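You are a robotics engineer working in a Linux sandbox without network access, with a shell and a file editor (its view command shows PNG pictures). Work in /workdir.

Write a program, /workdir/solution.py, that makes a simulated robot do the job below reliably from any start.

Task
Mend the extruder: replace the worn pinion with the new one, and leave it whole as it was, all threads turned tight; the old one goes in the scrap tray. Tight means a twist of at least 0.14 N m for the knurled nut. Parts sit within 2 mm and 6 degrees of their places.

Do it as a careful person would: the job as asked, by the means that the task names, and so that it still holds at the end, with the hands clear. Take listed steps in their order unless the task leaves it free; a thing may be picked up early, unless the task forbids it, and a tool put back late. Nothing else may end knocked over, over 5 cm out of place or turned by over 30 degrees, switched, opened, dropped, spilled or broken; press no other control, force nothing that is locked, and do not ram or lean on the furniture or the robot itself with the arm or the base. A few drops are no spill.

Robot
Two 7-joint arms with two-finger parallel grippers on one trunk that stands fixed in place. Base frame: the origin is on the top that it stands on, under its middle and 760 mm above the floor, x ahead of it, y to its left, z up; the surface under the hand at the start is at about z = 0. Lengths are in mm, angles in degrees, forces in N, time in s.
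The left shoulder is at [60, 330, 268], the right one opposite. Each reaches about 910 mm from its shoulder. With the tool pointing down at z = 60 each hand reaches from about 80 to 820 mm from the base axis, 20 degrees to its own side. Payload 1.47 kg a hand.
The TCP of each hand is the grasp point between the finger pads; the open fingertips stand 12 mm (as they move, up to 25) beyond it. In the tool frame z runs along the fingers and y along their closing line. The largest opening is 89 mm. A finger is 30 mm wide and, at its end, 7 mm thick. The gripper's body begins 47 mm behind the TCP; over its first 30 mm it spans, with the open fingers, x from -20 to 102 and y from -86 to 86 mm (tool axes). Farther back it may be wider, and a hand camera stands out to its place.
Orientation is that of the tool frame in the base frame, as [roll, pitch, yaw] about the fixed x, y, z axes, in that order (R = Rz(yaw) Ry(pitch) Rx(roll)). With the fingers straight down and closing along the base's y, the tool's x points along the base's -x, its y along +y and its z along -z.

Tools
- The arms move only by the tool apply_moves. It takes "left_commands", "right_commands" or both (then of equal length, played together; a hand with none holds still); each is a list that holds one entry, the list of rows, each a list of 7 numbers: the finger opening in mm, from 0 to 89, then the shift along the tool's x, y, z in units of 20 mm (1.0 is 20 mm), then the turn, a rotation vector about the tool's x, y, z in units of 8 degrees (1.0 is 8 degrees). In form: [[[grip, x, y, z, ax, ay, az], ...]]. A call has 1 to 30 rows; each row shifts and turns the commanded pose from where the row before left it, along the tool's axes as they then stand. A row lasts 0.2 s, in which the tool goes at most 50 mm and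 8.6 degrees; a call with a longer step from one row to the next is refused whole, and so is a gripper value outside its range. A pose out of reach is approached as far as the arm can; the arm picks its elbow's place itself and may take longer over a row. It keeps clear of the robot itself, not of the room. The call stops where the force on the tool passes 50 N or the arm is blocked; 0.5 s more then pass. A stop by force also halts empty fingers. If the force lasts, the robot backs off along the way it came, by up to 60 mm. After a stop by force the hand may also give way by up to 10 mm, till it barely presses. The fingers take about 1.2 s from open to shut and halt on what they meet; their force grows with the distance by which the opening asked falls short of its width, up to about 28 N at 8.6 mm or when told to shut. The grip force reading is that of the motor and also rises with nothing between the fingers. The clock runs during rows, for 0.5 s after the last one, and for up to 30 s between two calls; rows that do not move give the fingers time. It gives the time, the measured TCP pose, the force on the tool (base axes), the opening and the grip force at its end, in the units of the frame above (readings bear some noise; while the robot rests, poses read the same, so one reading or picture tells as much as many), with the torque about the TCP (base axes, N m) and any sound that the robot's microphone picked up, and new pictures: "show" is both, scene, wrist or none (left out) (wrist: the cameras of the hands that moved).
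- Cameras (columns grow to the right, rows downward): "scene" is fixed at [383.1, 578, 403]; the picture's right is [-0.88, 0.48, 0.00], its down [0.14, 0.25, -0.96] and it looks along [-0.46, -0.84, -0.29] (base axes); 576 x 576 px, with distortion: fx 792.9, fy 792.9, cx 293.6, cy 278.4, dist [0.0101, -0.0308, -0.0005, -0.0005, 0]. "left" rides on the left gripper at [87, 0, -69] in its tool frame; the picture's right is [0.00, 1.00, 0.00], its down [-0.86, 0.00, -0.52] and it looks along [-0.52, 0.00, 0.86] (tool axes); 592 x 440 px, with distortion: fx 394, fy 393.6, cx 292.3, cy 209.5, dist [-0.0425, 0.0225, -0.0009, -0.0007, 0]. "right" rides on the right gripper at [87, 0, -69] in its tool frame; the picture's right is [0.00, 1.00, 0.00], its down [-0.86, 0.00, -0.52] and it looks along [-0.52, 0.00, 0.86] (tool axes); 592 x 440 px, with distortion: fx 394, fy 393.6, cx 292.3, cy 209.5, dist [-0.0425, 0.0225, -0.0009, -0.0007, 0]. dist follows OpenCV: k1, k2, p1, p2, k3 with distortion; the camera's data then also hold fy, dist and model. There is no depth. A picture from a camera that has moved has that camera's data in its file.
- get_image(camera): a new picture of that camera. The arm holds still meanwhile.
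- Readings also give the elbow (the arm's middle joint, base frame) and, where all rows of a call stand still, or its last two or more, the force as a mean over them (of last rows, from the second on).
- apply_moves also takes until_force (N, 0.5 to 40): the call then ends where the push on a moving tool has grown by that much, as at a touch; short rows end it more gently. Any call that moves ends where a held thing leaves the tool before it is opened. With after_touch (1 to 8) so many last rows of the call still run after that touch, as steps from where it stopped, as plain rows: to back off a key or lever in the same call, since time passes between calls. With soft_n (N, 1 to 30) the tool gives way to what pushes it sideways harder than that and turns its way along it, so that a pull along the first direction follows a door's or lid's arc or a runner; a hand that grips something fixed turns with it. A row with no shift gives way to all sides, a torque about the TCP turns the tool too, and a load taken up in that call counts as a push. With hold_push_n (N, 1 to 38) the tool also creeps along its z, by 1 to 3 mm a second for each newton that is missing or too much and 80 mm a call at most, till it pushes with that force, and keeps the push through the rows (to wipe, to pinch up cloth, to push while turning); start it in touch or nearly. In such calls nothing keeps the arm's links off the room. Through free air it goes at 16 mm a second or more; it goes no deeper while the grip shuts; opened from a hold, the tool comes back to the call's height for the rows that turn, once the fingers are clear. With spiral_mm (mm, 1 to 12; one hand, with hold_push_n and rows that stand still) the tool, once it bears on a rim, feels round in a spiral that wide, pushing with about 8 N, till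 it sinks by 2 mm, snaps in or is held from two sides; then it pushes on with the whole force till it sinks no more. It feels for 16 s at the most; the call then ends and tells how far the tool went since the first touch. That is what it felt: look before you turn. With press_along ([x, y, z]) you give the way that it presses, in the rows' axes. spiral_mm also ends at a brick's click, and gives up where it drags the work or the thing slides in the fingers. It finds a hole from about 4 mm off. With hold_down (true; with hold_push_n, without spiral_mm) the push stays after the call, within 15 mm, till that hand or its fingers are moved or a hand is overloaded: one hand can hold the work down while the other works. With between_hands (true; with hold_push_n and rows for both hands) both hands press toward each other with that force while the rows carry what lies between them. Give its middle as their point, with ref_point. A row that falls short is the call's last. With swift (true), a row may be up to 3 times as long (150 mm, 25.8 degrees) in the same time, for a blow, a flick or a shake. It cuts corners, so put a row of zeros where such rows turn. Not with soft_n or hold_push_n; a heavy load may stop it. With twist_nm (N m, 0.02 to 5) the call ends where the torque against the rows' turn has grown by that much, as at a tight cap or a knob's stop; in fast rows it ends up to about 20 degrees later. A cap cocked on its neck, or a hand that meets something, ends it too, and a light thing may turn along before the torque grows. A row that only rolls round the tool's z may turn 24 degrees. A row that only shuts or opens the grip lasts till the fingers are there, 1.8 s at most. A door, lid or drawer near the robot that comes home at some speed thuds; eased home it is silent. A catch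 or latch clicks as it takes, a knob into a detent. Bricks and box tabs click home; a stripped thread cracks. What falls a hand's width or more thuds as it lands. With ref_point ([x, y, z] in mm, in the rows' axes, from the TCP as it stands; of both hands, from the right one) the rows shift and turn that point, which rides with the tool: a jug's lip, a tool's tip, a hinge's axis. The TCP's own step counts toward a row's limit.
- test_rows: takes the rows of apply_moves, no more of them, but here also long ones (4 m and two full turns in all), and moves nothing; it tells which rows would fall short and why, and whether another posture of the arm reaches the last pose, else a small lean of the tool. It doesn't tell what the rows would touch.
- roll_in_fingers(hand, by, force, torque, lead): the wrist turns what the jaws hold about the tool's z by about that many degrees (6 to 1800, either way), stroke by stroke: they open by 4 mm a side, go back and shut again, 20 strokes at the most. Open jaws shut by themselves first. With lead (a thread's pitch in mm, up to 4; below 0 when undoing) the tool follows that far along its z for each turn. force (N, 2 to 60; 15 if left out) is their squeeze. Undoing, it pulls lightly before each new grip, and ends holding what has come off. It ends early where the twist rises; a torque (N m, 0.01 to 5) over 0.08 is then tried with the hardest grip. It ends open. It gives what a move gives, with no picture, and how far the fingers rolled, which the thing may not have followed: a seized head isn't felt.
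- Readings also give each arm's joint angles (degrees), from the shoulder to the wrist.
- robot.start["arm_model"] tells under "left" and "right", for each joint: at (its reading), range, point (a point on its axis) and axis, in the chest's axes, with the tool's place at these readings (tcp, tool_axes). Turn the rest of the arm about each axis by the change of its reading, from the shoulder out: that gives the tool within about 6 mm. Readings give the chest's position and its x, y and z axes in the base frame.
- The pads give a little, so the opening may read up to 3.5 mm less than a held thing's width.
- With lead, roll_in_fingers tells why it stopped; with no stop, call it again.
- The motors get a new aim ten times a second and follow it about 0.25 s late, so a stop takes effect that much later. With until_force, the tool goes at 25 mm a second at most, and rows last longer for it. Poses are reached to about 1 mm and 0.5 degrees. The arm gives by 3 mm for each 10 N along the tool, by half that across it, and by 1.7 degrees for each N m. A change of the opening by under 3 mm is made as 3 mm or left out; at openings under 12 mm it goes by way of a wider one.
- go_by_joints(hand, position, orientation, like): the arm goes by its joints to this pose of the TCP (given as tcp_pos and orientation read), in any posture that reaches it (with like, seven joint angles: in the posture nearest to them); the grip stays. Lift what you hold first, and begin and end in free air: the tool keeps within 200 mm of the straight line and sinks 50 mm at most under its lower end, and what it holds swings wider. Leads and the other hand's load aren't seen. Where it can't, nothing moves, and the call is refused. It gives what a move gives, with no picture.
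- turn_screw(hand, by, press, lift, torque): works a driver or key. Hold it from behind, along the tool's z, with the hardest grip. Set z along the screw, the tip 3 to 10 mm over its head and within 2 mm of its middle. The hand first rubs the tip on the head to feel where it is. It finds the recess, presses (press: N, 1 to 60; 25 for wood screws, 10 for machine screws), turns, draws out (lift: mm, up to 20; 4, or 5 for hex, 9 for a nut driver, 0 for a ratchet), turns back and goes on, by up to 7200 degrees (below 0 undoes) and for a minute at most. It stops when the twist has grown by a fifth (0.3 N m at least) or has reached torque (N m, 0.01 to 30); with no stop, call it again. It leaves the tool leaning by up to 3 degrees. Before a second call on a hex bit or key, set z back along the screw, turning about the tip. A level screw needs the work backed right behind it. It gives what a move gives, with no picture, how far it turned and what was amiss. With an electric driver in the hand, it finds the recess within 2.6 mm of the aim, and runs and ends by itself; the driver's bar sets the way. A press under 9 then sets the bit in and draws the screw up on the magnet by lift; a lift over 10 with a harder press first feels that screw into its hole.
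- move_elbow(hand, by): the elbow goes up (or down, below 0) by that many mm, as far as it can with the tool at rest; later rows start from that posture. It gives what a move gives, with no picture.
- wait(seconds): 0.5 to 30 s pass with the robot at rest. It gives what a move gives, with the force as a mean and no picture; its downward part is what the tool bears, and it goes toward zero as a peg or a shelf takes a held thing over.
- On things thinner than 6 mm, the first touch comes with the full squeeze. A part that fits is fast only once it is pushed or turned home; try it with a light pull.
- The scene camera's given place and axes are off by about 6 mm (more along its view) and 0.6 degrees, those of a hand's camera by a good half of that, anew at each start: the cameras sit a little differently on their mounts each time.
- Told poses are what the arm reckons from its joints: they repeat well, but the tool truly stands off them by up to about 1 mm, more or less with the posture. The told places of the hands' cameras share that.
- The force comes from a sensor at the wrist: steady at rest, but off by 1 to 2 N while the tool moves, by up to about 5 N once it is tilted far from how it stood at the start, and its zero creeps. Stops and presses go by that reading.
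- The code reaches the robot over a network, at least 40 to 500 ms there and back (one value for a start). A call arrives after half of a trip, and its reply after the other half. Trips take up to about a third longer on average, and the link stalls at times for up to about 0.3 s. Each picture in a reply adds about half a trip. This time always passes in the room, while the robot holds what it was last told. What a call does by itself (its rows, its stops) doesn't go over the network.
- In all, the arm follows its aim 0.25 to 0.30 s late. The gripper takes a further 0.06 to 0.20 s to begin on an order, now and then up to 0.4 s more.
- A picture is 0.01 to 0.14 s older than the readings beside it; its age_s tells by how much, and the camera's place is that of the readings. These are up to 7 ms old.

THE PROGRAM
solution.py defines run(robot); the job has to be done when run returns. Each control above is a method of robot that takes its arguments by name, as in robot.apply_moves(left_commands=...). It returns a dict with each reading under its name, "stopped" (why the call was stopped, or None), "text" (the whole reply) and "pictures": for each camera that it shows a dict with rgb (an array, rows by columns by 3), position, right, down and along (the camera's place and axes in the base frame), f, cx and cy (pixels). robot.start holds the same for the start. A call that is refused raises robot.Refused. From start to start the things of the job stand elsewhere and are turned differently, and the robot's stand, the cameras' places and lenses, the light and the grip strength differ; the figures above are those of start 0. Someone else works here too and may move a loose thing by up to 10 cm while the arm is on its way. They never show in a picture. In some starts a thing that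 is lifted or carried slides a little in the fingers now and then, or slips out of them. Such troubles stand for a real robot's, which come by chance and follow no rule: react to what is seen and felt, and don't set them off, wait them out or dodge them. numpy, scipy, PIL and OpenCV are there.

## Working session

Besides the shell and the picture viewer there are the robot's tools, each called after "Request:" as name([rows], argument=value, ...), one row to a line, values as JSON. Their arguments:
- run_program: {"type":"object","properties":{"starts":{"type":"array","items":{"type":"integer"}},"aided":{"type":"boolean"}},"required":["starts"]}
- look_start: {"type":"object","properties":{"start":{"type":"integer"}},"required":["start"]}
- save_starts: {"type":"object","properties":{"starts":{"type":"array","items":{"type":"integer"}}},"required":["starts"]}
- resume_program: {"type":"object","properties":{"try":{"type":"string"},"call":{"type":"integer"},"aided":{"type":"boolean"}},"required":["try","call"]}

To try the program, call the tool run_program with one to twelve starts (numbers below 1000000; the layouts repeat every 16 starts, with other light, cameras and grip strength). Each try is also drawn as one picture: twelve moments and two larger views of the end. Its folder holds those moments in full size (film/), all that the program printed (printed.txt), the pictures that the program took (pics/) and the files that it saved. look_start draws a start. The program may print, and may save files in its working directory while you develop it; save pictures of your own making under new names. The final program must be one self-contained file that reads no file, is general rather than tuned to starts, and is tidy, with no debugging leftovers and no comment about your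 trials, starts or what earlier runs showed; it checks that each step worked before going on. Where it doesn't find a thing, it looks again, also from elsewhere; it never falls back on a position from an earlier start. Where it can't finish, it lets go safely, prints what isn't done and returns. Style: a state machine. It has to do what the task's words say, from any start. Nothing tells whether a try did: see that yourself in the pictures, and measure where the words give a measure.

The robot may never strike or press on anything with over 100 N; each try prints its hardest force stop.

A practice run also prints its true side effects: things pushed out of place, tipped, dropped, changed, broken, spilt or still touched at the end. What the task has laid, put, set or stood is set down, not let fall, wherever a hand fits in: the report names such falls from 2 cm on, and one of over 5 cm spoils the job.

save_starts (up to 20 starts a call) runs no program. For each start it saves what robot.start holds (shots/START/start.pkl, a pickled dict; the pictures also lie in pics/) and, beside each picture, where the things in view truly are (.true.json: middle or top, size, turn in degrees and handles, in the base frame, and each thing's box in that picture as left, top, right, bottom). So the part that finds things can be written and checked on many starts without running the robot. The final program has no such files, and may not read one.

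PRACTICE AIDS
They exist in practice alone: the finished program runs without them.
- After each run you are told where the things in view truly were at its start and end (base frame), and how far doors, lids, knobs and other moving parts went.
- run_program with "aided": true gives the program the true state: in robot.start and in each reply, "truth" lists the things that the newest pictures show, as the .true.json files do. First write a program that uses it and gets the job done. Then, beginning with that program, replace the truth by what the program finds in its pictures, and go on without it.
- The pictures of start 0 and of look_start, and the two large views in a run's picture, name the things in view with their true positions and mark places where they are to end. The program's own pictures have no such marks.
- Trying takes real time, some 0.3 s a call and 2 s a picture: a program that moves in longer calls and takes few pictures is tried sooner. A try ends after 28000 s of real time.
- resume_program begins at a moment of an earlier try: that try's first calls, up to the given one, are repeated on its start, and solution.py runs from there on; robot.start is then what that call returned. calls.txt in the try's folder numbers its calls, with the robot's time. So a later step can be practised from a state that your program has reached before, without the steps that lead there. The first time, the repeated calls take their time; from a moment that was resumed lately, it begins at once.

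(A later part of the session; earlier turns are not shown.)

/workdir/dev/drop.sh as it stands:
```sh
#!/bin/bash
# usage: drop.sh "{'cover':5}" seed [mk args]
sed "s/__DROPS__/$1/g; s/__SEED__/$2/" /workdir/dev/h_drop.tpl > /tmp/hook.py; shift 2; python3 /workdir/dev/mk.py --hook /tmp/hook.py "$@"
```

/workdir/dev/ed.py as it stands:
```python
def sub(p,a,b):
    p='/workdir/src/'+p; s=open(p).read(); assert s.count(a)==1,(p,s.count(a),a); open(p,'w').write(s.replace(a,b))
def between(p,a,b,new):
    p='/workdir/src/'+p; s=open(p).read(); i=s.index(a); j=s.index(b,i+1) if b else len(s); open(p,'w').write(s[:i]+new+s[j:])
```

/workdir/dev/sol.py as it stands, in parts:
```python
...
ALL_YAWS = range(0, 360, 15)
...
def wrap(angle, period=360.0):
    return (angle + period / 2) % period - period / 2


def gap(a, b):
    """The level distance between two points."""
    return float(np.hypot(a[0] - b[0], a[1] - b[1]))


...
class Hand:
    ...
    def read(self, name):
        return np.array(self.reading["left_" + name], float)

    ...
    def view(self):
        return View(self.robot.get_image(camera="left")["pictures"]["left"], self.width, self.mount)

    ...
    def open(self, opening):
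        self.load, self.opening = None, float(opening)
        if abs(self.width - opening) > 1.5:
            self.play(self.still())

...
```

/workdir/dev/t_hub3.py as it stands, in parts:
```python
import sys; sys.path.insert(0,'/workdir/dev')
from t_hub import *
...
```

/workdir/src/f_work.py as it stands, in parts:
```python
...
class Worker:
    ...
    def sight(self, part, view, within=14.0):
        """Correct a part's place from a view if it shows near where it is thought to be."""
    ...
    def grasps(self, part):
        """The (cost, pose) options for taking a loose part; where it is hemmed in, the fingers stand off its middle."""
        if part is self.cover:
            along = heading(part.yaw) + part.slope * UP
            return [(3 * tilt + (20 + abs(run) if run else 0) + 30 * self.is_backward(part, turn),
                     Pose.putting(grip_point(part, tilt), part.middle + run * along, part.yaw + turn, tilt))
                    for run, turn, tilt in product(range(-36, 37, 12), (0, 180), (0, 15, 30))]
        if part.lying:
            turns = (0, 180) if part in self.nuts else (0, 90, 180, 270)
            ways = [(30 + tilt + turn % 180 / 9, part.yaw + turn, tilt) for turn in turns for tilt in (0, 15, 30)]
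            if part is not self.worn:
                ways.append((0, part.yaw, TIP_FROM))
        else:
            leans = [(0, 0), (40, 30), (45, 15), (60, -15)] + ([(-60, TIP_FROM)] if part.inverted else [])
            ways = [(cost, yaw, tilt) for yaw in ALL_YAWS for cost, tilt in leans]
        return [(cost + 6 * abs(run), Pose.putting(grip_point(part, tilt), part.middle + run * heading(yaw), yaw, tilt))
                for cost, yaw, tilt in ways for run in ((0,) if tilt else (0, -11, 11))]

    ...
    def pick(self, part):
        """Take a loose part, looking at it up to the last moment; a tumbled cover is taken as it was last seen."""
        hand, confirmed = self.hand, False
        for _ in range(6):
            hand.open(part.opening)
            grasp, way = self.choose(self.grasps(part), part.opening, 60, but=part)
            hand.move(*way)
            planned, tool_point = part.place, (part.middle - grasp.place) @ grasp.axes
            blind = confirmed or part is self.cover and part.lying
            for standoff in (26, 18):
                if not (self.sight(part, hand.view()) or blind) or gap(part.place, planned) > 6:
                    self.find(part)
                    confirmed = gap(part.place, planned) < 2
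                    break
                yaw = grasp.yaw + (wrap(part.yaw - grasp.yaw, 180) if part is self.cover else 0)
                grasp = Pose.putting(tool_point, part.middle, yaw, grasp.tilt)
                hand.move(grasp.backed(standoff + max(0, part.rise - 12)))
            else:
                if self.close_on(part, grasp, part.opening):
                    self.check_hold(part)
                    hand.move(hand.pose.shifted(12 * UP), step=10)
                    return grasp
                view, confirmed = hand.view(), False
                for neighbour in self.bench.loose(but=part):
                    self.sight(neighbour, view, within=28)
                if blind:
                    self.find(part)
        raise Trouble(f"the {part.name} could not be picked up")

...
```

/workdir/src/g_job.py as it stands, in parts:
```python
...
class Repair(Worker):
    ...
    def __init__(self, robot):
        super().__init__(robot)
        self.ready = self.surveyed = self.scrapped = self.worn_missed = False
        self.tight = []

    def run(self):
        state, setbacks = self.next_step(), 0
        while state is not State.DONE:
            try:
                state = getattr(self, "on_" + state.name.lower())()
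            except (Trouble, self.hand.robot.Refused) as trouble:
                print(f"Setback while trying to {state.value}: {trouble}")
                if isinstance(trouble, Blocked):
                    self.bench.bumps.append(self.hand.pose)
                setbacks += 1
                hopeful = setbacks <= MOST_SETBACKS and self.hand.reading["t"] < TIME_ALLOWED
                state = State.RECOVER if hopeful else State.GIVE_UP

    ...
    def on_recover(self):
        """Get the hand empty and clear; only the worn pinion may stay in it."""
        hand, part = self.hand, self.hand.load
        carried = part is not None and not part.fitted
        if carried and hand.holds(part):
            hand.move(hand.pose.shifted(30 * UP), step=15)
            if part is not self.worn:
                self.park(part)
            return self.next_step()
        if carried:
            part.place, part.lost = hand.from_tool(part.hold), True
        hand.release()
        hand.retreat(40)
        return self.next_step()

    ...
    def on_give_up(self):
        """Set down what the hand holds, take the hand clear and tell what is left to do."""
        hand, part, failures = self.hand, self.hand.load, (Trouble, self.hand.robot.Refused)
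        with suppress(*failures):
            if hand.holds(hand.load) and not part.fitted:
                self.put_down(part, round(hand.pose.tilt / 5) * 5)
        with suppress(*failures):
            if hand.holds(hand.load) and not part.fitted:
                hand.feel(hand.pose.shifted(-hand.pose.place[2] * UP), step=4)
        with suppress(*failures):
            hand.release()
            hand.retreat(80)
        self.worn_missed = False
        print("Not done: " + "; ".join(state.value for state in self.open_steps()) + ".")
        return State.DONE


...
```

```bash
cd /workdir; rm -rf src_bak5; cp -r src src_bak5; cat > /tmp/e1.py <<'EOF'
import sys; sys.path.insert(0,'/workdir/dev')
from ed import sub, between
f='/workdir/src/f_work.py'
sub(f,'''        """Take a loose part, looking at it up to the last moment; a tumbled cover is taken as it was last seen."""
''','''        """Take a loose part, looking at it up to the last moment.

        A single view does not place the worn pinion or a tumbled cover well: they are taken as last inspected.
        """
''')
sub(f,'''            blind = confirmed or part is self.cover and part.lying
''','''            blind = confirmed or part is self.worn or part is self.cover and part.lying
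''')
sub(f,'''                if not (self.sight(part, hand.view()) or blind) or gap(part.place, planned) > 6:
''','''                if not (blind or self.sight(part, hand.view())) or gap(part.place, planned) > 6:
''')
sub(f,'''            turns = (0, 180) if part in self.nuts else (0, 90, 180, 270)
            ways = [(30 + tilt + turn % 180 / 9, part.yaw + turn, tilt) for turn in turns for tilt in (0, 15, 30)]
''','''            turns = ALL_YAWS if part is self.worn else range(0, 360, 90 if part is self.new else 180)
            ways = [(30 + tilt + turn % 180 / 9 + abs(wrap(turn, 90)) / 4, part.yaw + turn, tilt)
                    for turn in turns for tilt in (0, 15, 30)]
''')
g='/workdir/src/g_job.py'
sub(g,'''        self.tight = []

''','''        self.tight = []
        self.failures = (Trouble, robot.Refused, ValueError, cv2.error)

''')
sub(g,'''            except (Trouble, self.hand.robot.Refused) as trouble:
''','''            except self.failures as trouble:
''')
sub(g,'''        hand, part, failures = self.hand, self.hand.load, (Trouble, self.hand.robot.Refused)
''','''        hand, part = self.hand, self.hand.load
''')
s=open(g).read().replace('suppress(*failures)','suppress(*self.failures)'); open(g,'w').write(s)
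EOF
python3 /tmp/e1.py; cat dev/debug.py; cat dev/h_drop.tpl
```

```text
# ======== development wrapper ========
import pickle, base64, zlib, traceback, time
np.set_printoptions(precision=1, suppress=True, linewidth=200)
CAP = 1500
class Spy:
    def __init__(s, robot):
        s._r = robot; s.start = robot.start; s.Refused = robot.Refused; s.n = 0; s.truth = {}; s.tests = 0; s.t = 0
    def __getattr__(s, name):
        f = getattr(s._r, name)
        def call(**kw):
            s.n += 1
            if s.n > CAP: raise SystemError('call cap')
            rep = f(**kw)
            if name == 'test_rows': s.tests += 1; return rep
            for t in rep.get('truth', []): s.truth.setdefault(t['name'], {}); 
            if name == 'get_image':
                if 'truth' in rep: LOG('    pic', s.n, ' '.join(f"{t['name'].replace('extruder ', '')[:6]}{[int(v) for v in t['centre']]}{t['yaw']:.0f}/{t['tilt']}".replace(' ', '') for t in rep['truth'] if any(k in t['name'] for k in ('knurled', 'pinion', 'extruder', 'tray'))))
                else: LOG('    pic', s.n)
                return rep
            s.t = rep['t']
            opts = {k: v for k, v in kw.items() if not k.endswith('commands')} if name == 'apply_moves' else name
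            ex = {k: v for k, v in rep.items() if k not in ('text', 'truth', 'pictures', 't', 'stopped') and not k.startswith(('left', 'right', 'chest', 'stop'))}
            LOG('   ', s.n, rep['t'], f"T{s.tests}" if s.tests else '', len(kw.get('left_commands', [[]])[0]), rep['left_tcp_pos'], rep['left_orientation'], 'F', rep['left_contact_force'], 'Tz', rep['left_torque'][2], 'w', rep['left_grip_width'], 'J7', rep['left_joint angles'][6], opts or '', ex or '', (rep['stopped'] or '')[:170])
            s.tests = 0
            return rep
        return call
_log = open('log.txt', 'w')
def LOG(*a): print(*a, file=_log, flush=True)
def fmt(v):
    if isinstance(v, Part): return f"<{v.name} {v.place} {v.yaw:.1f}{' lying' if v.lying else ''} hold {v.hold}>"
    if isinstance(v, Pose): return f"P({v.place} {v.yaw:.0f} {v.tilt:.0f})"
    if isinstance(v, (tuple, list)): return '[' + ' '.join(fmt(x) for x in v[:3]) + ']' if len(v) < 8 else f'[{len(v)}]'
    if isinstance(v, (View,)) or callable(v): return ''
    if isinstance(v, float): return f'{v:.2f}'
    return str(v)
def trace(cls, name):
    f = getattr(cls, name)
    def g(self, *a, **k):
        if name.startswith('on_'):
            n = self.hand.robot.n; LOG('==', name, 'call', n, 't', self.hand.robot.t)
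            r, rd = self.hand.robot, self.hand.reading; self.hand.robot = self.hand.reading = None; grid = self.bench.grid; self.bench.grid = None
            open(f'state_{n}.b64', 'w').write(base64.b64encode(zlib.compress(pickle.dumps(dump(self)))).decode())
            self.hand.robot, self.hand.reading, self.bench.grid = r, rd, grid
        try: out = f(self, *a, **k)
        except Exception as e: LOG('!!', name, repr(e)); raise
        LOG(' ', name, *[fmt(x) for x in a], '->', fmt(out))
        return out
    setattr(cls, name, g)
def dump(job):
    P = job.bench.parts
    d = {k: v for k, v in vars(job).items() if k not in ('hand', 'bench', 'nuts', 'cover', 'worn', 'new', 'tight')}
    return dict(job=d, tight=[P.index(p) for p in job.tight], parts=[dict(vars(p)) for p in P], bench={k: v for k, v in vars(job.bench).items() if k not in ('parts', 'grid', 'kept_free', 'bumps')}, kept={P.index(k): vars(v) for k, v in job.bench.kept_free.items()},
                mount=job.hand.mount, opening=job.hand.opening, load=None if job.hand.load is None else P.index(job.hand.load))
def restore(job, b):
    d = pickle.loads(zlib.decompress(base64.b64decode(b))); P = job.bench.parts
    vars(job).update(d['job']); job.tight = [P[i] for i in d['tight']]
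    for p, v in zip(P, d['parts']):
        vars(p).update(v)
        if 'rise' not in v and p.lying: p.rise = p.width / 2
    vars(job.bench).update(d['bench']); job.bench.kept_free = {P[k]: Pose(**v) for k, v in d.get('kept', {}).items()}; job.hand.mount[:] = d['mount']; job.hand.opening = d['opening']; job.hand.load = None if d['load'] is None else P[d['load']]
for _n in [n for n in dir(Repair) if n.startswith('on_') and n != 'on_extruder'] + ['sight', 'inspect', 'find', 'find_tray', 'pick', 'check_hold', 'choose', 'slide_on', 'twist_up', 'pulls_back', 'confirm', 'close_on', 'close_on_tumbled', 'lower', 'guesses']:
    if hasattr(Repair, _n): trace(Repair, _n)
def run(robot):
    job = Repair(Spy(robot))
    if STATE:
        restore(job, STATE); job.ready = False
        def _first(self): self.ready = True; return getattr(State, FIRST) if FIRST else self.next_step()
        Repair.on_get_ready = _first
    if HOOK: exec(HOOK, globals())
    try: job.run()
    except Exception:
        print(traceback.format_exc()[-900:]); LOG(traceback.format_exc())
    LOG('mount', job.hand.mount, 'end', job.hand.robot.t)
import random
print = lambda *a, **k: _log.write(" ".join(map(str, a)) + "\n") and _log.flush()
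MOST_SETBACKS = 13
TIME_ALLOWED = 4000
DROPS = {}
_rng = random.Random(None)
def _drop(self, part):
    hand = self.hand
    key = part.name
    if not hasattr(self, '_seeded'):
        self._seeded = True; _rng.seed(int(abs(hand.mount.sum()) * 1e6) + __SEED__); DROPS.update(__DROPS__)
    if DROPS.get(key, 0) <= 0: return
    for _ in range(30):
        far = _rng.random() < 0.4
        off = np.array([_rng.uniform(-10, 70), _rng.uniform(-90, 90), 0]) if far else np.array([_rng.uniform(-20, 40), _rng.uniform(-45, 45), 0])
        goal = Pose(at_height(self.bench.extruder[0] + off, _rng.uniform(122, 132)), _rng.uniform(-170, 60))
        start = Pose(goal.place + 30 * heading(_rng.uniform(0, 360)), goal.yaw + _rng.uniform(-25, 25))
        way = self.route(start, [goal])
        if way: break
    else: return
    DROPS[key] -= 1
    hand.move(*way)
    rows = hand.rows_through([goal], 8, 7.5)
    rows = [rows[0]] + [[hand.width + 9, *r[1:]] for r in rows[1:]]
    hand.load = None; hand.play(rows + hand.still(2, hand.width + 9)); hand.play(hand.still(1, 0)); hand.load = part
    LOG('## DROP', key, 'at', hand.pose.place, 't', hand.robot.t)
    raise Slipped(f"the {key} slipped out of the fingers (hook)")
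_slide, _tray = Repair.slide_on, Repair.over_tray
def slide_on(self, part, *a):
    _drop(self, part); return _slide(self, part, *a)
def over_tray(self, part):
    _drop(self, part); return _tray(self, part)
Repair.slide_on, Repair.over_tray = slide_on, over_trayTraceback (most recent call last):
  File "/tmp/e1.py", line 4, in <module>
    sub(f,'''        """Take a loose part, looking at it up to the last moment; a tumbled cover is taken as it was last seen."""
    ~~~^^^^^^^^^^^^^^^^^^^^^^^^^^^^^^^^^^^^^^^^^^^^^^^^^^^^^^^^^^^^^^^^^^^^^^^^^^^^^^^^^^^^^^^^^^^^^^^^^^^^^^^^^^^^^^^^^^^^^^^^^
    ''','''        """Take a loose part, looking at it up to the last moment.
    ^^^^^^^^^^^^^^^^^^^^^^^^^^^^^^^^^^^^^^^^^^^^^^^^^^^^^^^^^^^^^^^^^^^^^^^^^
    ...<2 lines>...
            """
            ^^^
    ''')
    ^^^^
  File "/workdir/dev/ed.py", line 2, in sub
    p='/workdir/src/'+p; s=open(p).read(); assert s.count(a)==1,(p,s.count(a),a); open(p,'w').write(s.replace(a,b))
                           ~~~~^^^
FileNotFoundError: [Errno 2] No such file or directory: '/workdir/src//workdir/src/f_work.py'
```

```bash
cd /workdir; sed -i "s#f='/workdir/src/f_work.py'#f='f_work.py'#; s#g='/workdir/src/g_job.py'#g='g_job.py'#; s#^s=open(g).read()#g='/workdir/src/'+g; s=open(g).read()#" /tmp/e1.py; python3 /tmp/e1.py && diff -r src_bak5 src; sed -i "s/'nuts', 'cover', 'worn', 'new', 'tight')/'nuts', 'cover', 'worn', 'new', 'tight', 'failures')/" dev/debug.py; dev/drop.sh "{'worn pinion':2}" 7
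```

```text
diff -r src_bak5/f_work.py src/f_work.py
273,274c273,275
<             turns = (0, 180) if part in self.nuts else (0, 90, 180, 270)
<             ways = [(30 + tilt + turn % 180 / 9, part.yaw + turn, tilt) for turn in turns for tilt in (0, 15, 30)]
---
>             turns = ALL_YAWS if part is self.worn else range(0, 360, 90 if part is self.new else 180)
>             ways = [(30 + tilt + turn % 180 / 9 + abs(wrap(turn, 90)) / 4, part.yaw + turn, tilt)
>                     for turn in turns for tilt in (0, 15, 30)]
314c315,318
<         """Take a loose part, looking at it up to the last moment; a tumbled cover is taken as it was last seen."""
---
>         """Take a loose part, looking at it up to the last moment.
> 
>         A single view does not place the worn pinion or a tumbled cover well: they are taken as last inspected.
>         """
321c325
<             blind = confirmed or part is self.cover and part.lying
---
>             blind = confirmed or part is self.worn or part is self.cover and part.lying
323c327
<                 if not (self.sight(part, hand.view()) or blind) or gap(part.place, planned) > 6:
---
>                 if not (blind or self.sight(part, hand.view())) or gap(part.place, planned) > 6:
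diff -r src_bak5/g_job.py src/g_job.py
34a35
>         self.failures = (Trouble, robot.Refused, ValueError, cv2.error)
41c42
<             except (Trouble, self.hand.robot.Refused) as trouble:
---
>             except self.failures as trouble:
403,404c404,405
<         hand, part, failures = self.hand, self.hand.load, (Trouble, self.hand.robot.Refused)
<         with suppress(*failures):
---
>         hand, part = self.hand, self.hand.load
>         with suppress(*self.failures):
407c408
<         with suppress(*failures):
---
>         with suppress(*self.failures):
410c411
<         with suppress(*failures):
---
>         with suppress(*self.failures):
```

Request:
run_program(starts=[128,141,20,143], aided=true)

```text
start 128: the program ran to its end; ended at 2128 s after 1500 calls; force stops 0; side effects: ex worn was dropped, not set down; picture: runs/039_start128/film.png
truly, at the start (base frame, mm): idler roller middle [132.0, -86.0, 58.0], turned -90.0 degrees; pinion middle [199.0, -37.0, 9.0], turned 158.0 degrees; extruder cover middle [132.0, -73.0, 72.0], turned -90.0 degrees; knurled nut middle [132.0, -43.0, 83.0], turned -90.0 degrees; knurled nut middle [132.0, -103.0, 83.0], turned -90.0 degrees; worn pinion middle [132.0, -70.0, 59.0], turned -90.0 degrees; charger front sprung contact middle [485.0, -112.0, 32.0], slid to -0.0 (shut 0.0, open 7.0); cell charger test button middle [440.0, -175.0, 38.0], slid to -0.0 (shut 0.0, open 3.0); test cradle clamp middle [300.0, -243.0, 87.0], turned to 105.0 degrees (shut 0.0, open 105.0); plywood tag middle [345.0, -20.0, 3.0], turned -96.0 degrees; charger rear sprung contact middle [525.0, -112.0, 32.0], slid to -0.0 (shut 0.0, open 7.0); lithium cell middle [311.0, -141.0, 9.0], turned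 -85.0 degrees; cell charger middle [485.0, -145.0, 21.0], turned -90.0 degrees; drill charging dock middle [485.0, -5.0, 12.0], turned -90.0 degrees; cell charger power switch middle [445.0, -197.0, 16.0], turned to -12.0 degrees (shut -12.0, open 12.0); driver board middle [255.0, -10.0, 4.0], turned -82.0 degrees
truly, at the end (base frame, mm): idler roller middle [132.0, -86.0, 58.0], turned -87.0 degrees; pinion middle [132.0, -70.0, 59.0], turned 69.0 degrees; extruder cover middle [132.0, -72.0, 72.0], turned -91.0 degrees; knurled nut middle [132.0, -43.0, 83.0], turned 63.0 degrees; knurled nut middle [132.0, -103.0, 83.0], turned 179.0 degrees; worn pinion middle [58.0, 14.0, 8.0], turned 102.0 degrees; extruder body middle [132.0, -73.0, 45.0], turned -91.0 degrees; driver board middle [255.0, -10.0, 4.0], turned -82.0 degrees; solder reel middle [262.0, 90.0, 36.0], turned -90.0 degrees; lithium cell middle [248.0, -131.0, 9.0], turned -85.0 degrees; scrap tray middle [51.0, -197.0, 11.0], turned -80.0 degrees; plywood tag middle [345.0, -20.0, 3.0], turned -96.0 degrees; flux brush middle [215.0, -210.0, 10.0], turned -90.0 degrees; lithium cell middle [311.0, -141.0, 9.0], turned -85.0 degrees; heat gun middle [325.0, -785.0, 97.0], turned -90.0 degrees; soldering station middle [374.0, 190.0, 45.0], turned -90.0 degrees
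truly, parts that move: charger front sprung contact slides from 0 (shut) to 7 (open) mm: -0 at the start, -0 to -0 on the way, -0 at the end; cell charger test button slides from 0 (shut) to 3 (open) mm: -0 at the start, -0 to -0 on the way, -0 at the end; test cradle clamp turns from 0 (shut) to 105 (open) degrees: 105 at the start, 105 to 105 on the way, 105 at the end; charger rear sprung contact slides from 0 (shut) to 7 (open) mm: -0 at the start, -0 to -0 on the way, -0 at the end; cell charger power switch turns from -12 (shut) to 12 (open) degrees: -12 at the start, -12 to -12 on the way, -12 at the end; soldering station power switch turns from -12 (shut) to 12 (open) degrees: -12 at the start, -12 to -12 on the way, -12 at the end; soldering station heat dial turns from 0 (shut) to 180 (open) degrees: 0 at the start, 0 to 0 on the way, 0 at the end

start 141: the program ran to its end; ended at 1292 s after 787 calls; force stops 0; side effects: none; picture: runs/039_start141/film.png
truly, at the start (base frame, mm): idler roller middle [132.0, -36.0, 58.0], turned -90.0 degrees; extruder cover middle [132.0, -23.0, 72.0], turned -90.0 degrees; knurled nut middle [132.0, 7.0, 83.0], turned -90.0 degrees; knurled nut middle [132.0, -53.0, 83.0], turned -90.0 degrees; worn pinion middle [132.0, -20.0, 59.0], turned -90.0 degrees; scrap top [62.0, -179.0, 4.0], turned -75.0 degrees; small monitor power switch middle [565.0, 145.0, 109.0], turned to -12.0 degrees (shut -12.0, open 12.0); test cradle clamp middle [300.0, -193.0, 87.0], turned to 105.0 degrees (shut 0.0, open 105.0); bench power supply volts dial middle [394.0, -238.0, 62.0], turned to 0.0 degrees (shut 0.0, open 270.0); bench power supply power switch middle [398.0, -300.0, 64.0], turned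 to -12.0 degrees (shut -12.0, open 12.0); bench power supply middle [481.0, -260.0, 75.0], turned -90.0 degrees; black banana plug middle [343.0, -240.0, 33.0], turned -90.0 degrees; red banana plug middle [343.0, -280.0, 33.0], turned -90.0 degrees; black test lead middle [362.0, -199.0, 15.0]; cell charger test button middle [440.0, -125.0, 38.0], slid to -0.0 (shut 0.0, open 3.0); red test lead middle [361.0, -321.0, 15.0]
truly, at the end (base frame, mm): idler roller middle [132.0, -36.0, 58.0], turned -94.0 degrees; pinion middle [132.0, -20.0, 59.0], turned -119.0 degrees; extruder cover middle [132.0, -23.0, 72.0], turned -91.0 degrees; knurled nut middle [132.0, 7.0, 83.0], turned 97.0 degrees; knurled nut middle [131.0, -53.0, 83.0], turned 73.0 degrees; worn pinion middle [67.0, -178.0, 12.0], turned -90.0 degrees; scrap top [62.0, -179.0, 4.0], turned -75.0 degrees; extruder body middle [132.0, -23.0, 45.0], turned -91.0 degrees; lithium cell middle [248.0, -81.0, 9.0], turned -85.0 degrees; test cradle clamp middle [300.0, -193.0, 87.0], turned to 105.0 degrees (shut 0.0, open 105.0); driver board middle [257.0, 41.0, 4.0], turned -83.0 degrees; lithium cell middle [311.0, -91.0, 9.0], turned -85.0 degrees; solder reel middle [230.0, 147.0, 36.0], turned -96.0 degrees; flux brush middle [215.0, -160.0, 10.0], turned -90.0 degrees; plywood tag middle [345.0, 30.0, 3.0], turned -96.0 degrees; soldering station power switch middle [310.0, 196.0, 59.0], turned to -12.0 degrees (shut -12.0, open 12.0)
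truly, parts that move: small monitor power switch turns from -12 (shut) to 12 (open) degrees: -12 at the start, -12 to -12 on the way, -12 at the end; test cradle clamp turns from 0 (shut) to 105 (open) degrees: 105 at the start, 105 to 105 on the way, 105 at the end; bench power supply volts dial turns from 0 (shut) to 270 (open) degrees: 0 at the start, 0 to 0 on the way, 0 at the end; bench power supply power switch turns from -12 (shut) to 12 (open) degrees: -12 at the start, -12 to -12 on the way, -12 at the end; cell charger test button slides from 0 (shut) to 3 (open) mm: -0 at the start, -0 to -0 on the way, -0 at the end; charger rear sprung contact slides from 0 (shut) to 7 (open) mm: -0 at the start, -0 to -0 on the way, -0 at the end; charger front sprung contact slides from 0 (shut) to 7 (open) mm: -0 at the start, -0 to -0 on the way, -0 at the end; soldering station power switch turns from -12 (shut) to 12 (open) degrees: -12 at the start, -12 to -12 on the way, -12 at the end

start 20: the program ran to its end; ended at 2430 s after 1500 calls; force stops 0; side effects: none; picture: runs/039_start20/film.png
truly, at the start (base frame, mm): idler roller middle [132.0, -36.0, 58.0], turned -90.0 degrees; extruder cover middle [132.0, -23.0, 72.0], turned -90.0 degrees; knurled nut middle [132.0, 7.0, 83.0], turned -90.0 degrees; knurled nut middle [132.0, -53.0, 83.0], turned -90.0 degrees; worn pinion middle [132.0, -20.0, 59.0], turned -90.0 degrees; scrap top [107.0, -147.0, 4.0], turned -54.0 degrees; bench power supply volts dial middle [394.0, -238.0, 62.0], turned to 0.0 degrees (shut 0.0, open 270.0); bench power supply power switch middle [398.0, -300.0, 64.0], turned to -12.0 degrees (shut -12.0, open 12.0); test cradle clamp middle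 [300.0, -193.0, 87.0], turned to 105.0 degrees (shut 0.0, open 105.0); bench power supply middle [481.0, -260.0, 75.0], turned -90.0 degrees; black banana plug middle [343.0, -240.0, 33.0], turned -90.0 degrees; red banana plug middle [343.0, -280.0, 33.0], turned -90.0 degrees; black test lead middle [362.0, -199.0, 15.0]; red test lead middle [361.0, -321.0, 15.0]; cell charger test button middle [440.0, -125.0, 38.0], slid to -0.0 (shut 0.0, open 3.0); test cradle middle [305.0, -260.0, 16.0], turned -90.0 degrees
truly, at the end (base frame, mm): idler roller middle [132.0, -37.0, 58.0], turned -87.0 degrees; pinion middle [212.0, -26.0, 9.0], turned -28.0 degrees; extruder cover middle [180.0, 92.0, 4.0], turned -165.0 degrees; knurled nut middle [193.0, -78.0, 7.0], turned -14.0 degrees; worn pinion middle [148.0, -20.0, 58.0], turned -170.0 degrees; scrap top [107.0, -147.0, 4.0], turned -54.0 degrees; scrap tray middle [107.0, -147.0, 11.0], turned -54.0 degrees; extruder body middle [132.0, -23.0, 45.0], turned -90.0 degrees; flux brush middle [215.0, -160.0, 10.0], turned -90.0 degrees; lithium cell middle [248.0, -81.0, 9.0], turned -85.0 degrees; driver board middle [255.0, 40.0, 4.0], turned -82.0 degrees; test cradle clamp middle [300.0, -193.0, 87.0], turned to 105.0 degrees (shut 0.0, open 105.0); lithium cell middle [311.0, -91.0, 9.0], turned -85.0 degrees; test cradle middle [305.0, -260.0, 16.0], turned -90.0 degrees; heat gun middle [325.0, -735.0, 97.0], turned -90.0 degrees; solder reel middle [262.0, 140.0, 36.0], turned -90.0 degrees
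truly, parts that move: bench power supply volts dial turns from 0 (shut) to 270 (open) degrees: 0 at the start, 0 to 0 on the way, 0 at the end; bench power supply power switch turns from -12 (shut) to 12 (open) degrees: -12 at the start, -12 to -12 on the way, -12 at the end; test cradle clamp turns from 0 (shut) to 105 (open) degrees: 105 at the start, 105 to 105 on the way, 105 at the end; cell charger test button slides from 0 (shut) to 3 (open) mm: -0 at the start, -0 to -0 on the way, -0 at the end; small monitor power switch turns from -12 (shut) to 12 (open) degrees: -12 at the start, -12 to -12 on the way, -12 at the end; soldering station power switch turns from -12 (shut) to 12 (open) degrees: -12 at the start, -12 to -12 on the way, -12 at the end; charger front sprung contact slides from 0 (shut) to 7 (open) mm: -0 at the start, -0 to -0 on the way, -0 at the end; charger rear sprung contact slides from 0 (shut) to 7 (open) mm: -0 at the start, -0 to -0 on the way, -0 at the end

start 143: the program ran to its end; ended at 967 s after 985 calls; force stops 0; side effects: none; picture: runs/039_start143/film.png
truly, at the start (base frame, mm): pinion middle [164.0, 31.0, 9.0], turned 107.0 degrees; extruder cover middle [132.0, -73.0, 72.0], turned -90.0 degrees; knurled nut middle [132.0, -43.0, 83.0], turned -90.0 degrees; knurled nut middle [132.0, -103.0, 83.0], turned -90.0 degrees; scrap top [28.0, -188.0, 4.0], turned -102.0 degrees; small monitor power switch middle [565.0, 95.0, 109.0], turned to -12.0 degrees (shut -12.0, open 12.0); charger front sprung contact middle [485.0, -113.0, 32.0], slid to -0.0 (shut 0.0, open 7.0); drill charging dock middle [485.0, -5.0, 12.0], turned -90.0 degrees; bench power supply power switch middle [398.0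, -350.0, 64.0], turned to -12.0 degrees (shut -12.0, open 12.0); charger rear sprung contact middle [525.0, -113.0, 32.0], slid to -0.0 (shut 0.0, open 7.0); reflow hot plate start button middle [411.0, -508.0, 23.0], slid to -0.0 (shut 0.0, open 3.0); blinker board middle [300.0, -480.0, 4.0], turned -102.0 degrees; reflow hot plate power switch middle [410.0, -542.0, 22.0], turned to -12.0 degrees (shut -12.0, open 12.0); wire reel middle [370.0, -580.0, 14.0], turned -90.0 degrees; sensor board middle [235.0, -460.0, 4.0], turned -85.0 degrees; cell charger test button middle [440.0, -175.0, 38.0], slid to -0.0 (shut 0.0, open 3.0)
truly, at the end (base frame, mm): extruder cover middle [132.0, -73.0, 72.0], turned -90.0 degrees; knurled nut middle [257.0, -74.0, 7.0], turned 107.0 degrees; knurled nut middle [82.0, -249.0, 11.0], turned 40.0 degrees; worn pinion middle [26.0, -193.0, 12.0], turned 179.0 degrees; scrap top [26.0, -194.0, 4.0], turned -105.0 degrees; heat gun middle [325.0, -785.0, 97.0], turned -90.0 degrees; spliced lead middle [260.0, -650.0, 4.0], turned -80.0 degrees; tweezers middle [220.0, -585.0, 3.0], turned -2.0 degrees; wire reel middle [365.0, -650.0, 14.0], turned -50.0 degrees; test cradle clamp middle [300.0, -243.0, 87.0], turned to 105.0 degrees (shut 0.0, open 105.0); sensor board middle [235.0, -460.0, 4.0], turned -85.0 degrees; wire reel middle [370.0, -580.0, 14.0], turned -90.0 degrees
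truly, parts that move: small monitor power switch turns from -12 (shut) to 12 (open) degrees: -12 at the start, -12 to -12 on the way, -12 at the end; charger front sprung contact slides from 0 (shut) to 7 (open) mm: -0 at the start, -0 to -0 on the way, -0 at the end; bench power supply power switch turns from -12 (shut) to 12 (open) degrees: -12 at the start, -12 to -12 on the way, -12 at the end; charger rear sprung contact slides from 0 (shut) to 7 (open) mm: -0 at the start, -0 to -0 on the way, -0 at the end; reflow hot plate start button slides from 0 (shut) to 3 (open) mm: -0 at the start, -0 to -0 on the way, -0 at the end; reflow hot plate power switch turns from -12 (shut) to 12 (open) degrees: -12 at the start, -12 to -12 on the way, -12 at the end; cell charger test button slides from 0 (shut) to 3 (open) mm: -0 at the start, -0 to -0 on the way, -0 at the end; soldering station power switch turns from -12 (shut) to 12 (open) degrees: -12 at the start, -12 to -12 on the way, -12 at the end
```

```bash
cd /workdir; for r in 128 20 143; do echo "=== $r"; grep -nE "^==|^!!|## DROP|Setback|Not done|mended|tight" runs/039_start$r/log.txt | cut -c1-170 | head -70; done
```

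```text
=== 128
1:== on_get_ready call 0 t 0
5:== on_survey call 2 t 8.1
42:== on_set_out call 41 t 66.0
46:== on_undo_nut call 43 t 66.0
118:== on_undo_nut call 103 t 197.9
190:== on_lift_cover call 164 t 336.3
219:== on_scrap_worn call 185 t 373.3
235:## DROP worn pinion at [115.1 -75.4 126.6] t 401.4
236:!! on_scrap_worn Slipped('the worn pinion slipped out of the fingers (hook)')
237:Setback while trying to put the worn pinion in the scrap tray: the worn pinion slipped out of the fingers (hook)
238:== on_recover call 199 t 401.4
242:== on_retrieve call 201 t 404.5
348:!! find Trouble('the worn pinion is not to be found')
349:!! on_retrieve Trouble('the worn pinion is not to be found')
350:Setback while trying to retrieve a part that is not in its place: the worn pinion is not to be found
351:== on_recover call 433 t 661.7
354:== on_fit_pinion call 434 t 664.6
388:== on_fit_cover call 457 t 700.2
425:== on_fit_nut call 481 t 742.5
538:A nut is tight at 0.21 N m.
545:== on_fit_nut call 578 t 937.1
627:A nut is tight at 0.21 N m.
634:== on_retrieve call 651 t 1094.1
725:!! find Trouble('the worn pinion is not to be found')
726:!! on_retrieve Trouble('the worn pinion is not to be found')
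727:Setback while trying to retrieve a part that is not in its place: the worn pinion is not to be found
728:== on_recover call 840 t 1317.9
731:== on_retrieve call 841 t 1320.7
809:!! find Trouble('the worn pinion is not to be found')
810:!! on_retrieve Trouble('the worn pinion is not to be found')
811:Setback while trying to retrieve a part that is not in its place: the worn pinion is not to be found
812:== on_recover call 967 t 1501.0
815:== on_retrieve call 968 t 1503.7
908:!! find Trouble('the worn pinion is not to be found')
909:!! on_retrieve Trouble('the worn pinion is not to be found')
910:Setback while trying to retrieve a part that is not in its place: the worn pinion is not to be found
911:== on_recover call 1165 t 1731.2
914:== on_retrieve call 1166 t 1733.9
1006:!! find Trouble('the worn pinion is not to be found')
1007:!! on_retrieve Trouble('the worn pinion is not to be found')
1008:Setback while trying to retrieve a part that is not in its place: the worn pinion is not to be found
1009:== on_recover call 1358 t 1955.3
1012:== on_retrieve call 1359 t 1958.1
1081:!! choose SystemError('call cap')
1082:!! inspect SystemError('call cap')
1083:!! find SystemError('call cap')
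1084:!! on_retrieve SystemError('call cap')
=== 20
1:== on_get_ready call 0 t 0
5:== on_survey call 2 t 8.8
48:== on_set_out call 47 t 88.7
121:== on_undo_nut call 126 t 217.5
191:== on_undo_nut call 185 t 361.7
261:== on_lift_cover call 244 t 508.4
290:== on_scrap_worn call 265 t 548.5
306:## DROP worn pinion at [156.4  55.9 130.5] t 579.9
307:!! on_scrap_worn Slipped('the worn pinion slipped out of the fingers (hook)')
308:Setback while trying to put the worn pinion in the scrap tray: the worn pinion slipped out of the fingers (hook)
309:== on_recover call 279 t 579.9
313:== on_retrieve call 281 t 583.7
344:== on_scrap_worn call 309 t 632.7
364:## DROP worn pinion at [147.3 -26.  124.3] t 678.9
365:!! on_scrap_worn Slipped('the worn pinion slipped out of the fingers (hook)')
366:Setback while trying to put the worn pinion in the scrap tray: the worn pinion slipped out of the fingers (hook)
367:== on_recover call 326 t 678.9
371:== on_retrieve call 328 t 682.8
399:== on_scrap_worn call 350 t 726.6
514:!! pick Blocked("the hand was stopped on its way: stopped in row 7 (left hand): the force on the tool changed by as much as was asked; the commanded pose now lies on 
515:!! on_scrap_worn Blocked("the hand was stopped on its way: stopped in row 7 (left hand): the force on the tool changed by as much as was asked; the commanded pose now
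516:Setback while trying to put the worn pinion in the scrap tray: the hand was stopped on its way: stopped in row 7 (left hand): the force on the tool changed by as much
517:== on_recover call 440 t 936.4
520:== on_scrap_worn call 441 t 938.3
869:!! pick Trouble('the worn pinion could not be picked up')
870:!! on_scrap_worn Trouble('the worn pinion could not be picked up')
871:Setback while trying to put the worn pinion in the scrap tray: the worn pinion could not be picked up
872:== on_recover call 952 t 1720.3
875:== on_scrap_worn call 953 t 1723.6
999:!! pick Blocked("the hand was stopped on its way: stopped in row 2 (left hand): the force on the tool changed by as much as was asked; the commanded pose now lies on 
1000:!! on_scrap_worn Blocked("the hand was stopped on its way: stopped in row 2 (left hand): the force on the tool changed by as much as was asked; the commanded pose no
1001:Setback while trying to put the worn pinion in the scrap tray: the hand was stopped on its way: stopped in row 2 (left hand): the force on the tool changed by as muc
1002:== on_recover call 1113 t 2003.1
1005:== on_scrap_worn call 1114 t 2005.1
1155:!! choose SystemError('call cap')
1156:!! pick SystemError('call cap')
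1157:!! on_scrap_worn SystemError('call cap')
=== 143
1:== on_get_ready call 0 t 0
5:== on_survey call 2 t 7.9
42:== on_set_out call 41 t 58.7
46:== on_undo_nut call 43 t 58.7
116:== on_undo_nut call 102 t 177.3
185:== on_lift_cover call 160 t 295.2
214:== on_scrap_worn call 181 t 329.9
230:## DROP worn pinion at [ 138.2 -129.1  127.7] t 352.8
231:!! on_scrap_worn Slipped('the worn pinion slipped out of the fingers (hook)')
232:Setback while trying to put the worn pinion in the scrap tray: the worn pinion slipped out of the fingers (hook)
233:== on_recover call 195 t 352.8
237:== on_retrieve call 197 t 355.5
269:== on_scrap_worn call 232 t 402.4
326:## DROP worn pinion at [ 154.1 -101.4  127.6] t 483.2
327:!! on_scrap_worn Slipped('the worn pinion slipped out of the fingers (hook)')
328:Setback while trying to put the worn pinion in the scrap tray: the worn pinion slipped out of the fingers (hook)
329:== on_recover call 278 t 483.2
333:== on_retrieve call 280 t 486.2
365:== on_scrap_worn call 309 t 535.1
471:== on_fit_pinion call 409 t 683.6
505:== on_fit_cover call 431 t 718.9
542:== on_fit_nut call 455 t 772.9
583:!! on_fit_nut Trouble('the nut is not where it should be')
584:Setback while trying to fit and tighten the nuts: the nut is not where it should be
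585:== on_recover call 484 t 814.2
588:== on_retrieve call 485 t 816.1
631:!! choose Trouble('there is no clear pose for the hand')
632:!! pick Trouble('there is no clear pose for the hand')
633:!! on_retrieve Trouble('there is no clear pose for the hand')
634:Setback while trying to retrieve a part that is not in its place: there is no clear pose for the hand
635:== on_recover call 644 t 888.6
638:== on_fit_nut call 645 t 896.6
639:!! choose Trouble('there is no clear pose for the hand')
640:!! pick Trouble('there is no clear pose for the hand')
641:!! on_fit_nut Trouble('there is no clear pose for the hand')
642:Setback while trying to fit and tighten the nuts: there is no clear pose for the hand
643:== on_recover call 678 t 896.6
646:== on_fit_nut call 679 t 903.5
647:!! choose Trouble('there is no clear pose for the hand')
648:!! pick Trouble('there is no clear pose for the hand')
649:!! on_fit_nut Trouble('there is no clear pose for the hand')
650:Setback while trying to fit and tighten the nuts: there is no clear pose for the hand
651:== on_recover call 712 t 903.5
654:== on_fit_nut call 713 t 910.4
655:!! choose Trouble('there is no clear pose for the hand')
656:!! pick Trouble('there is no clear pose for the hand')
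657:!! on_fit_nut Trouble('there is no clear pose for the hand')
658:Setback while trying to fit and tighten the nuts: there is no clear pose for the hand
659:== on_recover call 746 t 910.4
662:== on_fit_nut call 747 t 917.4
663:!! choose Trouble('there is no clear pose for the hand')
664:!! pick Trouble('there is no clear pose for the hand')
665:!! on_fit_nut Trouble('there is no clear pose for the hand')
666:Setback while trying to fit and tighten the nuts: there is no clear pose for the hand
667:== on_recover call 780 t 917.4
670:== on_fit_nut call 781 t 924.3
671:!! choose Trouble('there is no clear pose for the hand')
672:!! pick Trouble('there is no clear pose for the hand')
673:!! on_fit_nut Trouble('there is no clear pose for the hand')
674:Setback while trying to fit and tighten the nuts: there is no clear pose for the hand
675:== on_recover call 814 t 924.3
678:== on_fit_nut call 815 t 931.3
679:!! choose Trouble('there is no clear pose for the hand')
680:!! pick Trouble('there is no clear pose for the hand')
681:!! on_fit_nut Trouble('there is no clear pose for the hand')
682:Setback while trying to fit and tighten the nuts: there is no clear pose for the hand
683:== on_recover call 848 t 931.3
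686:== on_fit_nut call 849 t 938.2
687:!! choose Trouble('there is no clear pose for the hand')
688:!! pick Trouble('there is no clear pose for the hand')
```

```bash
cd /workdir; sed -n 238,350p runs/039_start128/log.txt | sed -E 's/ +/ /g' | grep -vE "^ [0-9]+ " | cut -c1-260 | head -70
```

```text
== on_recover call 199 t 401.4
 on_recover -> State.RETRIEVE
== on_retrieve call 201 t 404.5
 choose [120] 22.00 0.00 -> [P([117. -74.5 205.9] -150 0) [P([115.2 -74.3 166.9] -160 0) P([117. -74.5 205.9] -150 0) P([117. -74.5 205.9] -150 0)]]
 pic 204 pinion[199,-37,9]158/0 cover[175,32,4]90/0 knurle[59,-122,7]-148/0 knurle[197,-82,7]17/0 wornp[58,14,8]102/90 body[132,-73,45]-90/0 scrap[51,-197,11]-80/0
 choose [120] 22.00 0.00 -> [P([114.4 -74.5 205.9] -30 0) [P([116.5 -75.3 206.1] -150 -0) P([114.4 -74.5 205.9] -30 0) P([114.4 -74.5 205.9] -30 0)]]
 pic 207 pinion[199,-37,9]158/0 cover[175,32,4]90/0 knurle[59,-122,7]-148/0 knurle[197,-82,7]17/0 wornp[58,14,8]102/90 body[132,-73,45]-90/0 scrap[51,-197,11]-80/0
 choose [120] 22.00 0.00 -> [P([114.9 -76.5 205.9] 60 0) [P([115.2 -74.2 205.8] -30 -0) P([114.9 -76.5 205.9] 60 0) P([114.9 -76.5 205.9] 60 0)]]
 pic 210 pinion[199,-37,9]158/0 cover[175,32,4]90/0 knurle[59,-122,7]-148/0 knurle[197,-82,7]17/0 wornp[58,14,8]102/90 body[132,-73,45]-90/0 scrap[51,-197,11]-80/0
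 guesses <worn pinion [115.7 -75.2 101.6] 90.7 hold [-0.6 0. 25. ]> [ ] [0.00 25.00 50.00] [115.7 -75.2 101.6] -> [[56. 13. 0.]]
 choose [120] 22.00 0.00 -> [P([78.5 52. 96.4] -120 10) [P([114.5 -76.9 205.7] 60 0) P([78.5 52. 96.4] -120 10) P([78.5 52. 96.4] -120 10)]]
 pic 216 pinion[199,-37,9]158/0 cover[175,32,4]90/0 knurle[59,-122,7]-148/0 knurle[197,-82,7]17/0 wornp[58,14,8]102/90 body[132,-73,45]-90/0 scrap[51,-197,11]-80/0
 choose [120] 22.00 0.00 -> [P([ 71.3 -13.5 103. ] -240 0) [P([ 78.6 52.2 140. ] -120 10) P([190. 0. 160.] -180 10) P([ 71.3 -13.5 140. ] -240 0)]]
 pic 221 pinion[199,-37,9]158/0 cover[175,32,4]90/0 knurle[59,-122,7]-148/0 knurle[197,-82,7]17/0 wornp[58,14,8]102/90 body[132,-73,45]-90/0 scrap[51,-197,11]-80/0
 choose [120] 22.00 0.00 -> [P([33.5 52. 96.4] -60 10) [P([ 71.6 -13.4 140. ] -240 0) P([190. 0. 160.] -150 10) P([ 33.5 52. 140. ] -60 10)]]
 pic 250 pinion[199,-37,9]158/0 cover[175,32,4]90/0 knurle[59,-122,7]-148/0 knurle[197,-82,7]17/0 wornp[58,14,8]102/90 body[132,-73,45]-90/0 scrap[51,-197,11]-80/0
 inspect <worn pinion [56. 13. 0.] 90.7 lying hold [-0.6 0. 25. ]> [56. 13. 0.] -> False
 pic 253 pinion[199,-37,9]158/0 cover[175,32,4]90/0 knurle[59,-122,7]-148/0 knurle[197,-82,7]17/0 wornp[58,14,8]102/90 body[132,-73,45]-90/0
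 pic 256 pinion[199,-37,9]158/0 cover[175,32,4]90/0 knurle[59,-122,7]-148/0 knurle[197,-82,7]17/0 wornp[58,14,8]102/90 body[132,-73,45]-90/0
 pic 259 pinion[199,-37,9]158/0 cover[175,32,4]90/0 knurle[59,-122,7]-148/0 knurle[197,-82,7]17/0 wornp[58,14,8]102/90 body[132,-73,45]-90/0 scrap[51,-197,11]-80/0
 pic 262 pinion[199,-37,9]158/0 cover[175,32,4]90/0 knurle[59,-122,7]-148/0 knurle[197,-82,7]17/0 wornp[58,14,8]102/90 body[132,-73,45]-90/0 scrap[51,-197,11]-80/0
 pic 265 pinion[199,-37,9]158/0 cover[175,32,4]90/0 knurle[59,-122,7]-148/0 knurle[197,-82,7]17/0 wornp[58,14,8]102/90 body[132,-73,45]-90/0
 guesses <worn pinion [56. 13. 0.] 90.7 lying hold [-0.6 0. 25. ]> [ ] [0.00 25.00 50.00] [115.7 -75.2 101.6] -> [[ 130. -125. 0.] [324. 158. 0.] [ 39. -17. 0.]]
 choose [77] 22.00 0.00 -> [P([265.8 158. 87.4] 0 20) [P([163.9 145.7 230.7] -135 25) P([265.8 158. 87.4] 0 20) P([265.8 158. 87.4] 0 20)]]
 pic 271 pinion[199,-37,9]158/0 cover[175,32,4]90/0 knurle[59,-122,7]-148/0 knurle[197,-82,7]17/0 wornp[58,14,8]102/90 body[132,-73,45]-90/0
 choose [77] 22.00 0.00 -> [P([363.4 89.8 63.3] 120 40) [P([265.4 158.3 120. ] 0 20) P([363.4 89.8 120. ] 120 40) P([363.4 89.8 63.3] 120 40)]]
 pic 275 pinion[199,-37,9]158/0 cover[175,32,4]90/0 knurle[59,-122,7]-148/0 knurle[197,-82,7]17/0 wornp[58,14,8]102/90
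 choose [77] 22.00 0.00 -> [P([265.8 158. 87.4] 0 20) [P([363.1 89.8 120. ] 120 40) P([265.8 158. 120. ] 0 20) P([265.8 158. 87.4] 0 20)]]
 pic 279 pinion[199,-37,9]158/0 cover[175,32,4]90/0 knurle[59,-122,7]-148/0 knurle[197,-82,7]17/0 wornp[58,14,8]102/90 body[132,-73,45]-90/0
 inspect <worn pinion [324. 158. 0.] 90.7 lying hold [-0.6 0. 25. ]> [324. 158. 0.] -> False
 choose [120] 22.00 0.00 -> [P([ 54.3 -43.5 103. ] -240 0) [P([265.9 158.2 140. ] -0 20) P([190. 0. 160.] -120 10) P([ 54.3 -43.5 140. ] -240 0)]]
 pic 294 pinion[199,-37,9]158/0 cover[175,32,4]90/0 knurle[59,-122,7]-148/0 knurle[197,-82,7]17/0 wornp[58,14,8]102/90 body[132,-73,45]-90/0 scrap[51,-197,11]-80/0
 choose [120] 22.00 0.00 -> [P([61.5 22. 96.4] -120 10) [P([ 54.5 -43.6 140. ] -240 0) P([190. 0. 160.] -180 10) P([ 61.5 22. 140. ] -120 10)]]
 pic 311 pinion[199,-37,9]158/0 cover[175,32,4]90/0 knurle[59,-122,7]-148/0 knurle[197,-82,7]17/0 wornp[58,14,8]102/90 body[132,-73,45]-90/0 scrap[51,-197,11]-80/0
 choose [120] 22.00 0.00 -> [P([ 9.9 -67.4 87.4] 60 20) [P([ 62.3 21.6 140. ] -120 10) P([190. 0. 160.] -30 10) P([ 9.9 -67.4 140. ] 60 20)]]
 pic 346 pinion[199,-37,9]158/0 cover[175,32,4]90/0 knurle[59,-122,7]-148/0 knurle[197,-82,7]17/0 wornp[58,14,8]102/90 body[132,-73,45]-90/0 scrap[51,-197,11]-80/0
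 inspect <worn pinion [ 39. -17. 0.] 90.7 lying hold [-0.6 0. 25. ]> [ 39. -17. 0.] -> False
 pic 350 pinion[199,-37,9]158/0 cover[175,32,4]90/0 knurle[59,-122,7]-148/0 knurle[197,-82,7]17/0 wornp[58,14,8]102/90 body[132,-73,45]-90/0
 pic 353 pinion[199,-37,9]158/0 cover[175,32,4]90/0 knurle[59,-122,7]-148/0 knurle[197,-82,7]17/0 wornp[58,14,8]102/90 body[132,-73,45]-90/0
 pic 356 pinion[199,-37,9]158/0 cover[175,32,4]90/0 knurle[59,-122,7]-148/0 knurle[197,-82,7]17/0 wornp[58,14,8]102/90 body[132,-73,45]-90/0 scrap[51,-197,11]-80/0
 pic 359 pinion[199,-37,9]158/0 cover[175,32,4]90/0 knurle[59,-122,7]-148/0 knurle[197,-82,7]17/0 wornp[58,14,8]102/90 body[132,-73,45]-90/0 scrap[51,-197,11]-80/0
 pic 362 pinion[199,-37,9]158/0 cover[175,32,4]90/0 knurle[59,-122,7]-148/0 knurle[197,-82,7]17/0 wornp[58,14,8]102/90 body[132,-73,45]-90/0
 guesses <worn pinion [ 39. -17. 0.] 90.7 lying hold [-0.6 0. 25. ]> [ ] [0.00 25.00 50.00] [115.7 -75.2 101.6] -> [[ 132. -126. 0.] [53. 13. 0.] [252. 66. 0.]]
 choose [118] 22.00 0.00 -> [P([ 147.3 -152.5 103. ] -240 0) [P([164.4 145.1 231.5] -135 25) P([ 147.3 -152.5 120. ] -240 0) P([ 147.3 -152.5 103. ] -240 0)]]
 pic 371 pinion[199,-37,9]158/0 cover[175,32,4]90/0 knurle[59,-122,7]-148/0 knurle[197,-82,7]17/0 wornp[58,14,8]102/90 body[132,-73,45]-90/0 scrap[51,-197,11]-80/0
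 choose [118] 22.00 0.00 -> [P([ 87. -126. 96.4] 0 10) [P([ 147.2 -153.4 130. ] -240 -0) P([ 87. -126. 130.] 0 10) P([ 87. -126. 96.4] 0 10)]]
 pic 376 pinion[199,-37,9]158/0 cover[175,32,4]90/0 knurle[59,-122,7]-148/0 knurle[197,-82,7]17/0 wornp[58,14,8]102/90 body[132,-73,45]-90/0 scrap[51,-197,11]-80/0
 choose [118] 22.00 0.00 -> [P([ 177. -126. 96.4] -180 10) [P([ 87.2 -125.8 130. ] -0 10) P([ 177. -126. 130.] -180 10) P([ 177. -126. 96.4] -180 10)]]
 pic 380 pinion[199,-37,9]158/0 cover[175,32,4]90/0 knurle[59,-122,7]-148/0 knurle[197,-82,7]17/0 wornp[58,14,8]102/90 body[132,-73,45]-90/0 scrap[51,-197,11]-80/0
 inspect <worn pinion [ 132. -126. 0.] 90.7 lying hold [-0.6 0. 25. ]> [ 132. -126. 0.] -> False
 choose [120] 22.00 0.00 -> [P([92. 35.5 96.4] -150 10) [P([ 176.9 -126.3 130. ] -180 10) P([ 92. 35.5 130. ] -150 10) P([92. 35.5 96.4] -150 10)]]
 pic 387 pinion[199,-37,9]158/0 cover[175,32,4]90/0 knurle[59,-122,7]-148/0 knurle[197,-82,7]17/0 wornp[58,14,8]102/90 body[132,-73,45]-90/0 scrap[51,-197,11]-80/0
 choose [120] 22.00 0.00 -> [P([ 68.3 -13.5 103. ] -240 0) [P([ 91.5 35.9 140. ] -150 10) P([190. 0. 160.] -195 10) P([ 68.3 -13.5 140. ] -240 0)]]
 pic 410 pinion[199,-37,9]158/0 cover[175,32,4]90/0 knurle[59,-122,7]-148/0 knurle[197,-82,7]17/0 wornp[58,14,8]102/90 body[132,-73,45]-90/0 scrap[51,-197,11]-80/0
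 choose [120] 22.00 0.00 -> [P([30.5 52. 96.4] -60 10) [P([ 68.9 -14.3 140. ] -240 0) P([190. 0. 160.] -150 10) P([ 30.5 52. 140. ] -60 10)]]
 pic 433 pinion[199,-37,9]158/0 cover[175,32,4]90/0 knurle[59,-122,7]-148/0 knurle[197,-82,7]17/0 wornp[58,14,8]102/90 body[132,-73,45]-90/0 scrap[51,-197,11]-80/0
 inspect <worn pinion [53. 13. 0.] 90.7 lying hold [-0.6 0. 25. ]> [53. 13. 0.] -> False
!! find Trouble('the worn pinion is not to be found')
!! on_retrieve Trouble('the worn pinion is not to be found')
Setback while trying to retrieve a part that is not in its place: the worn pinion is not to be found
```

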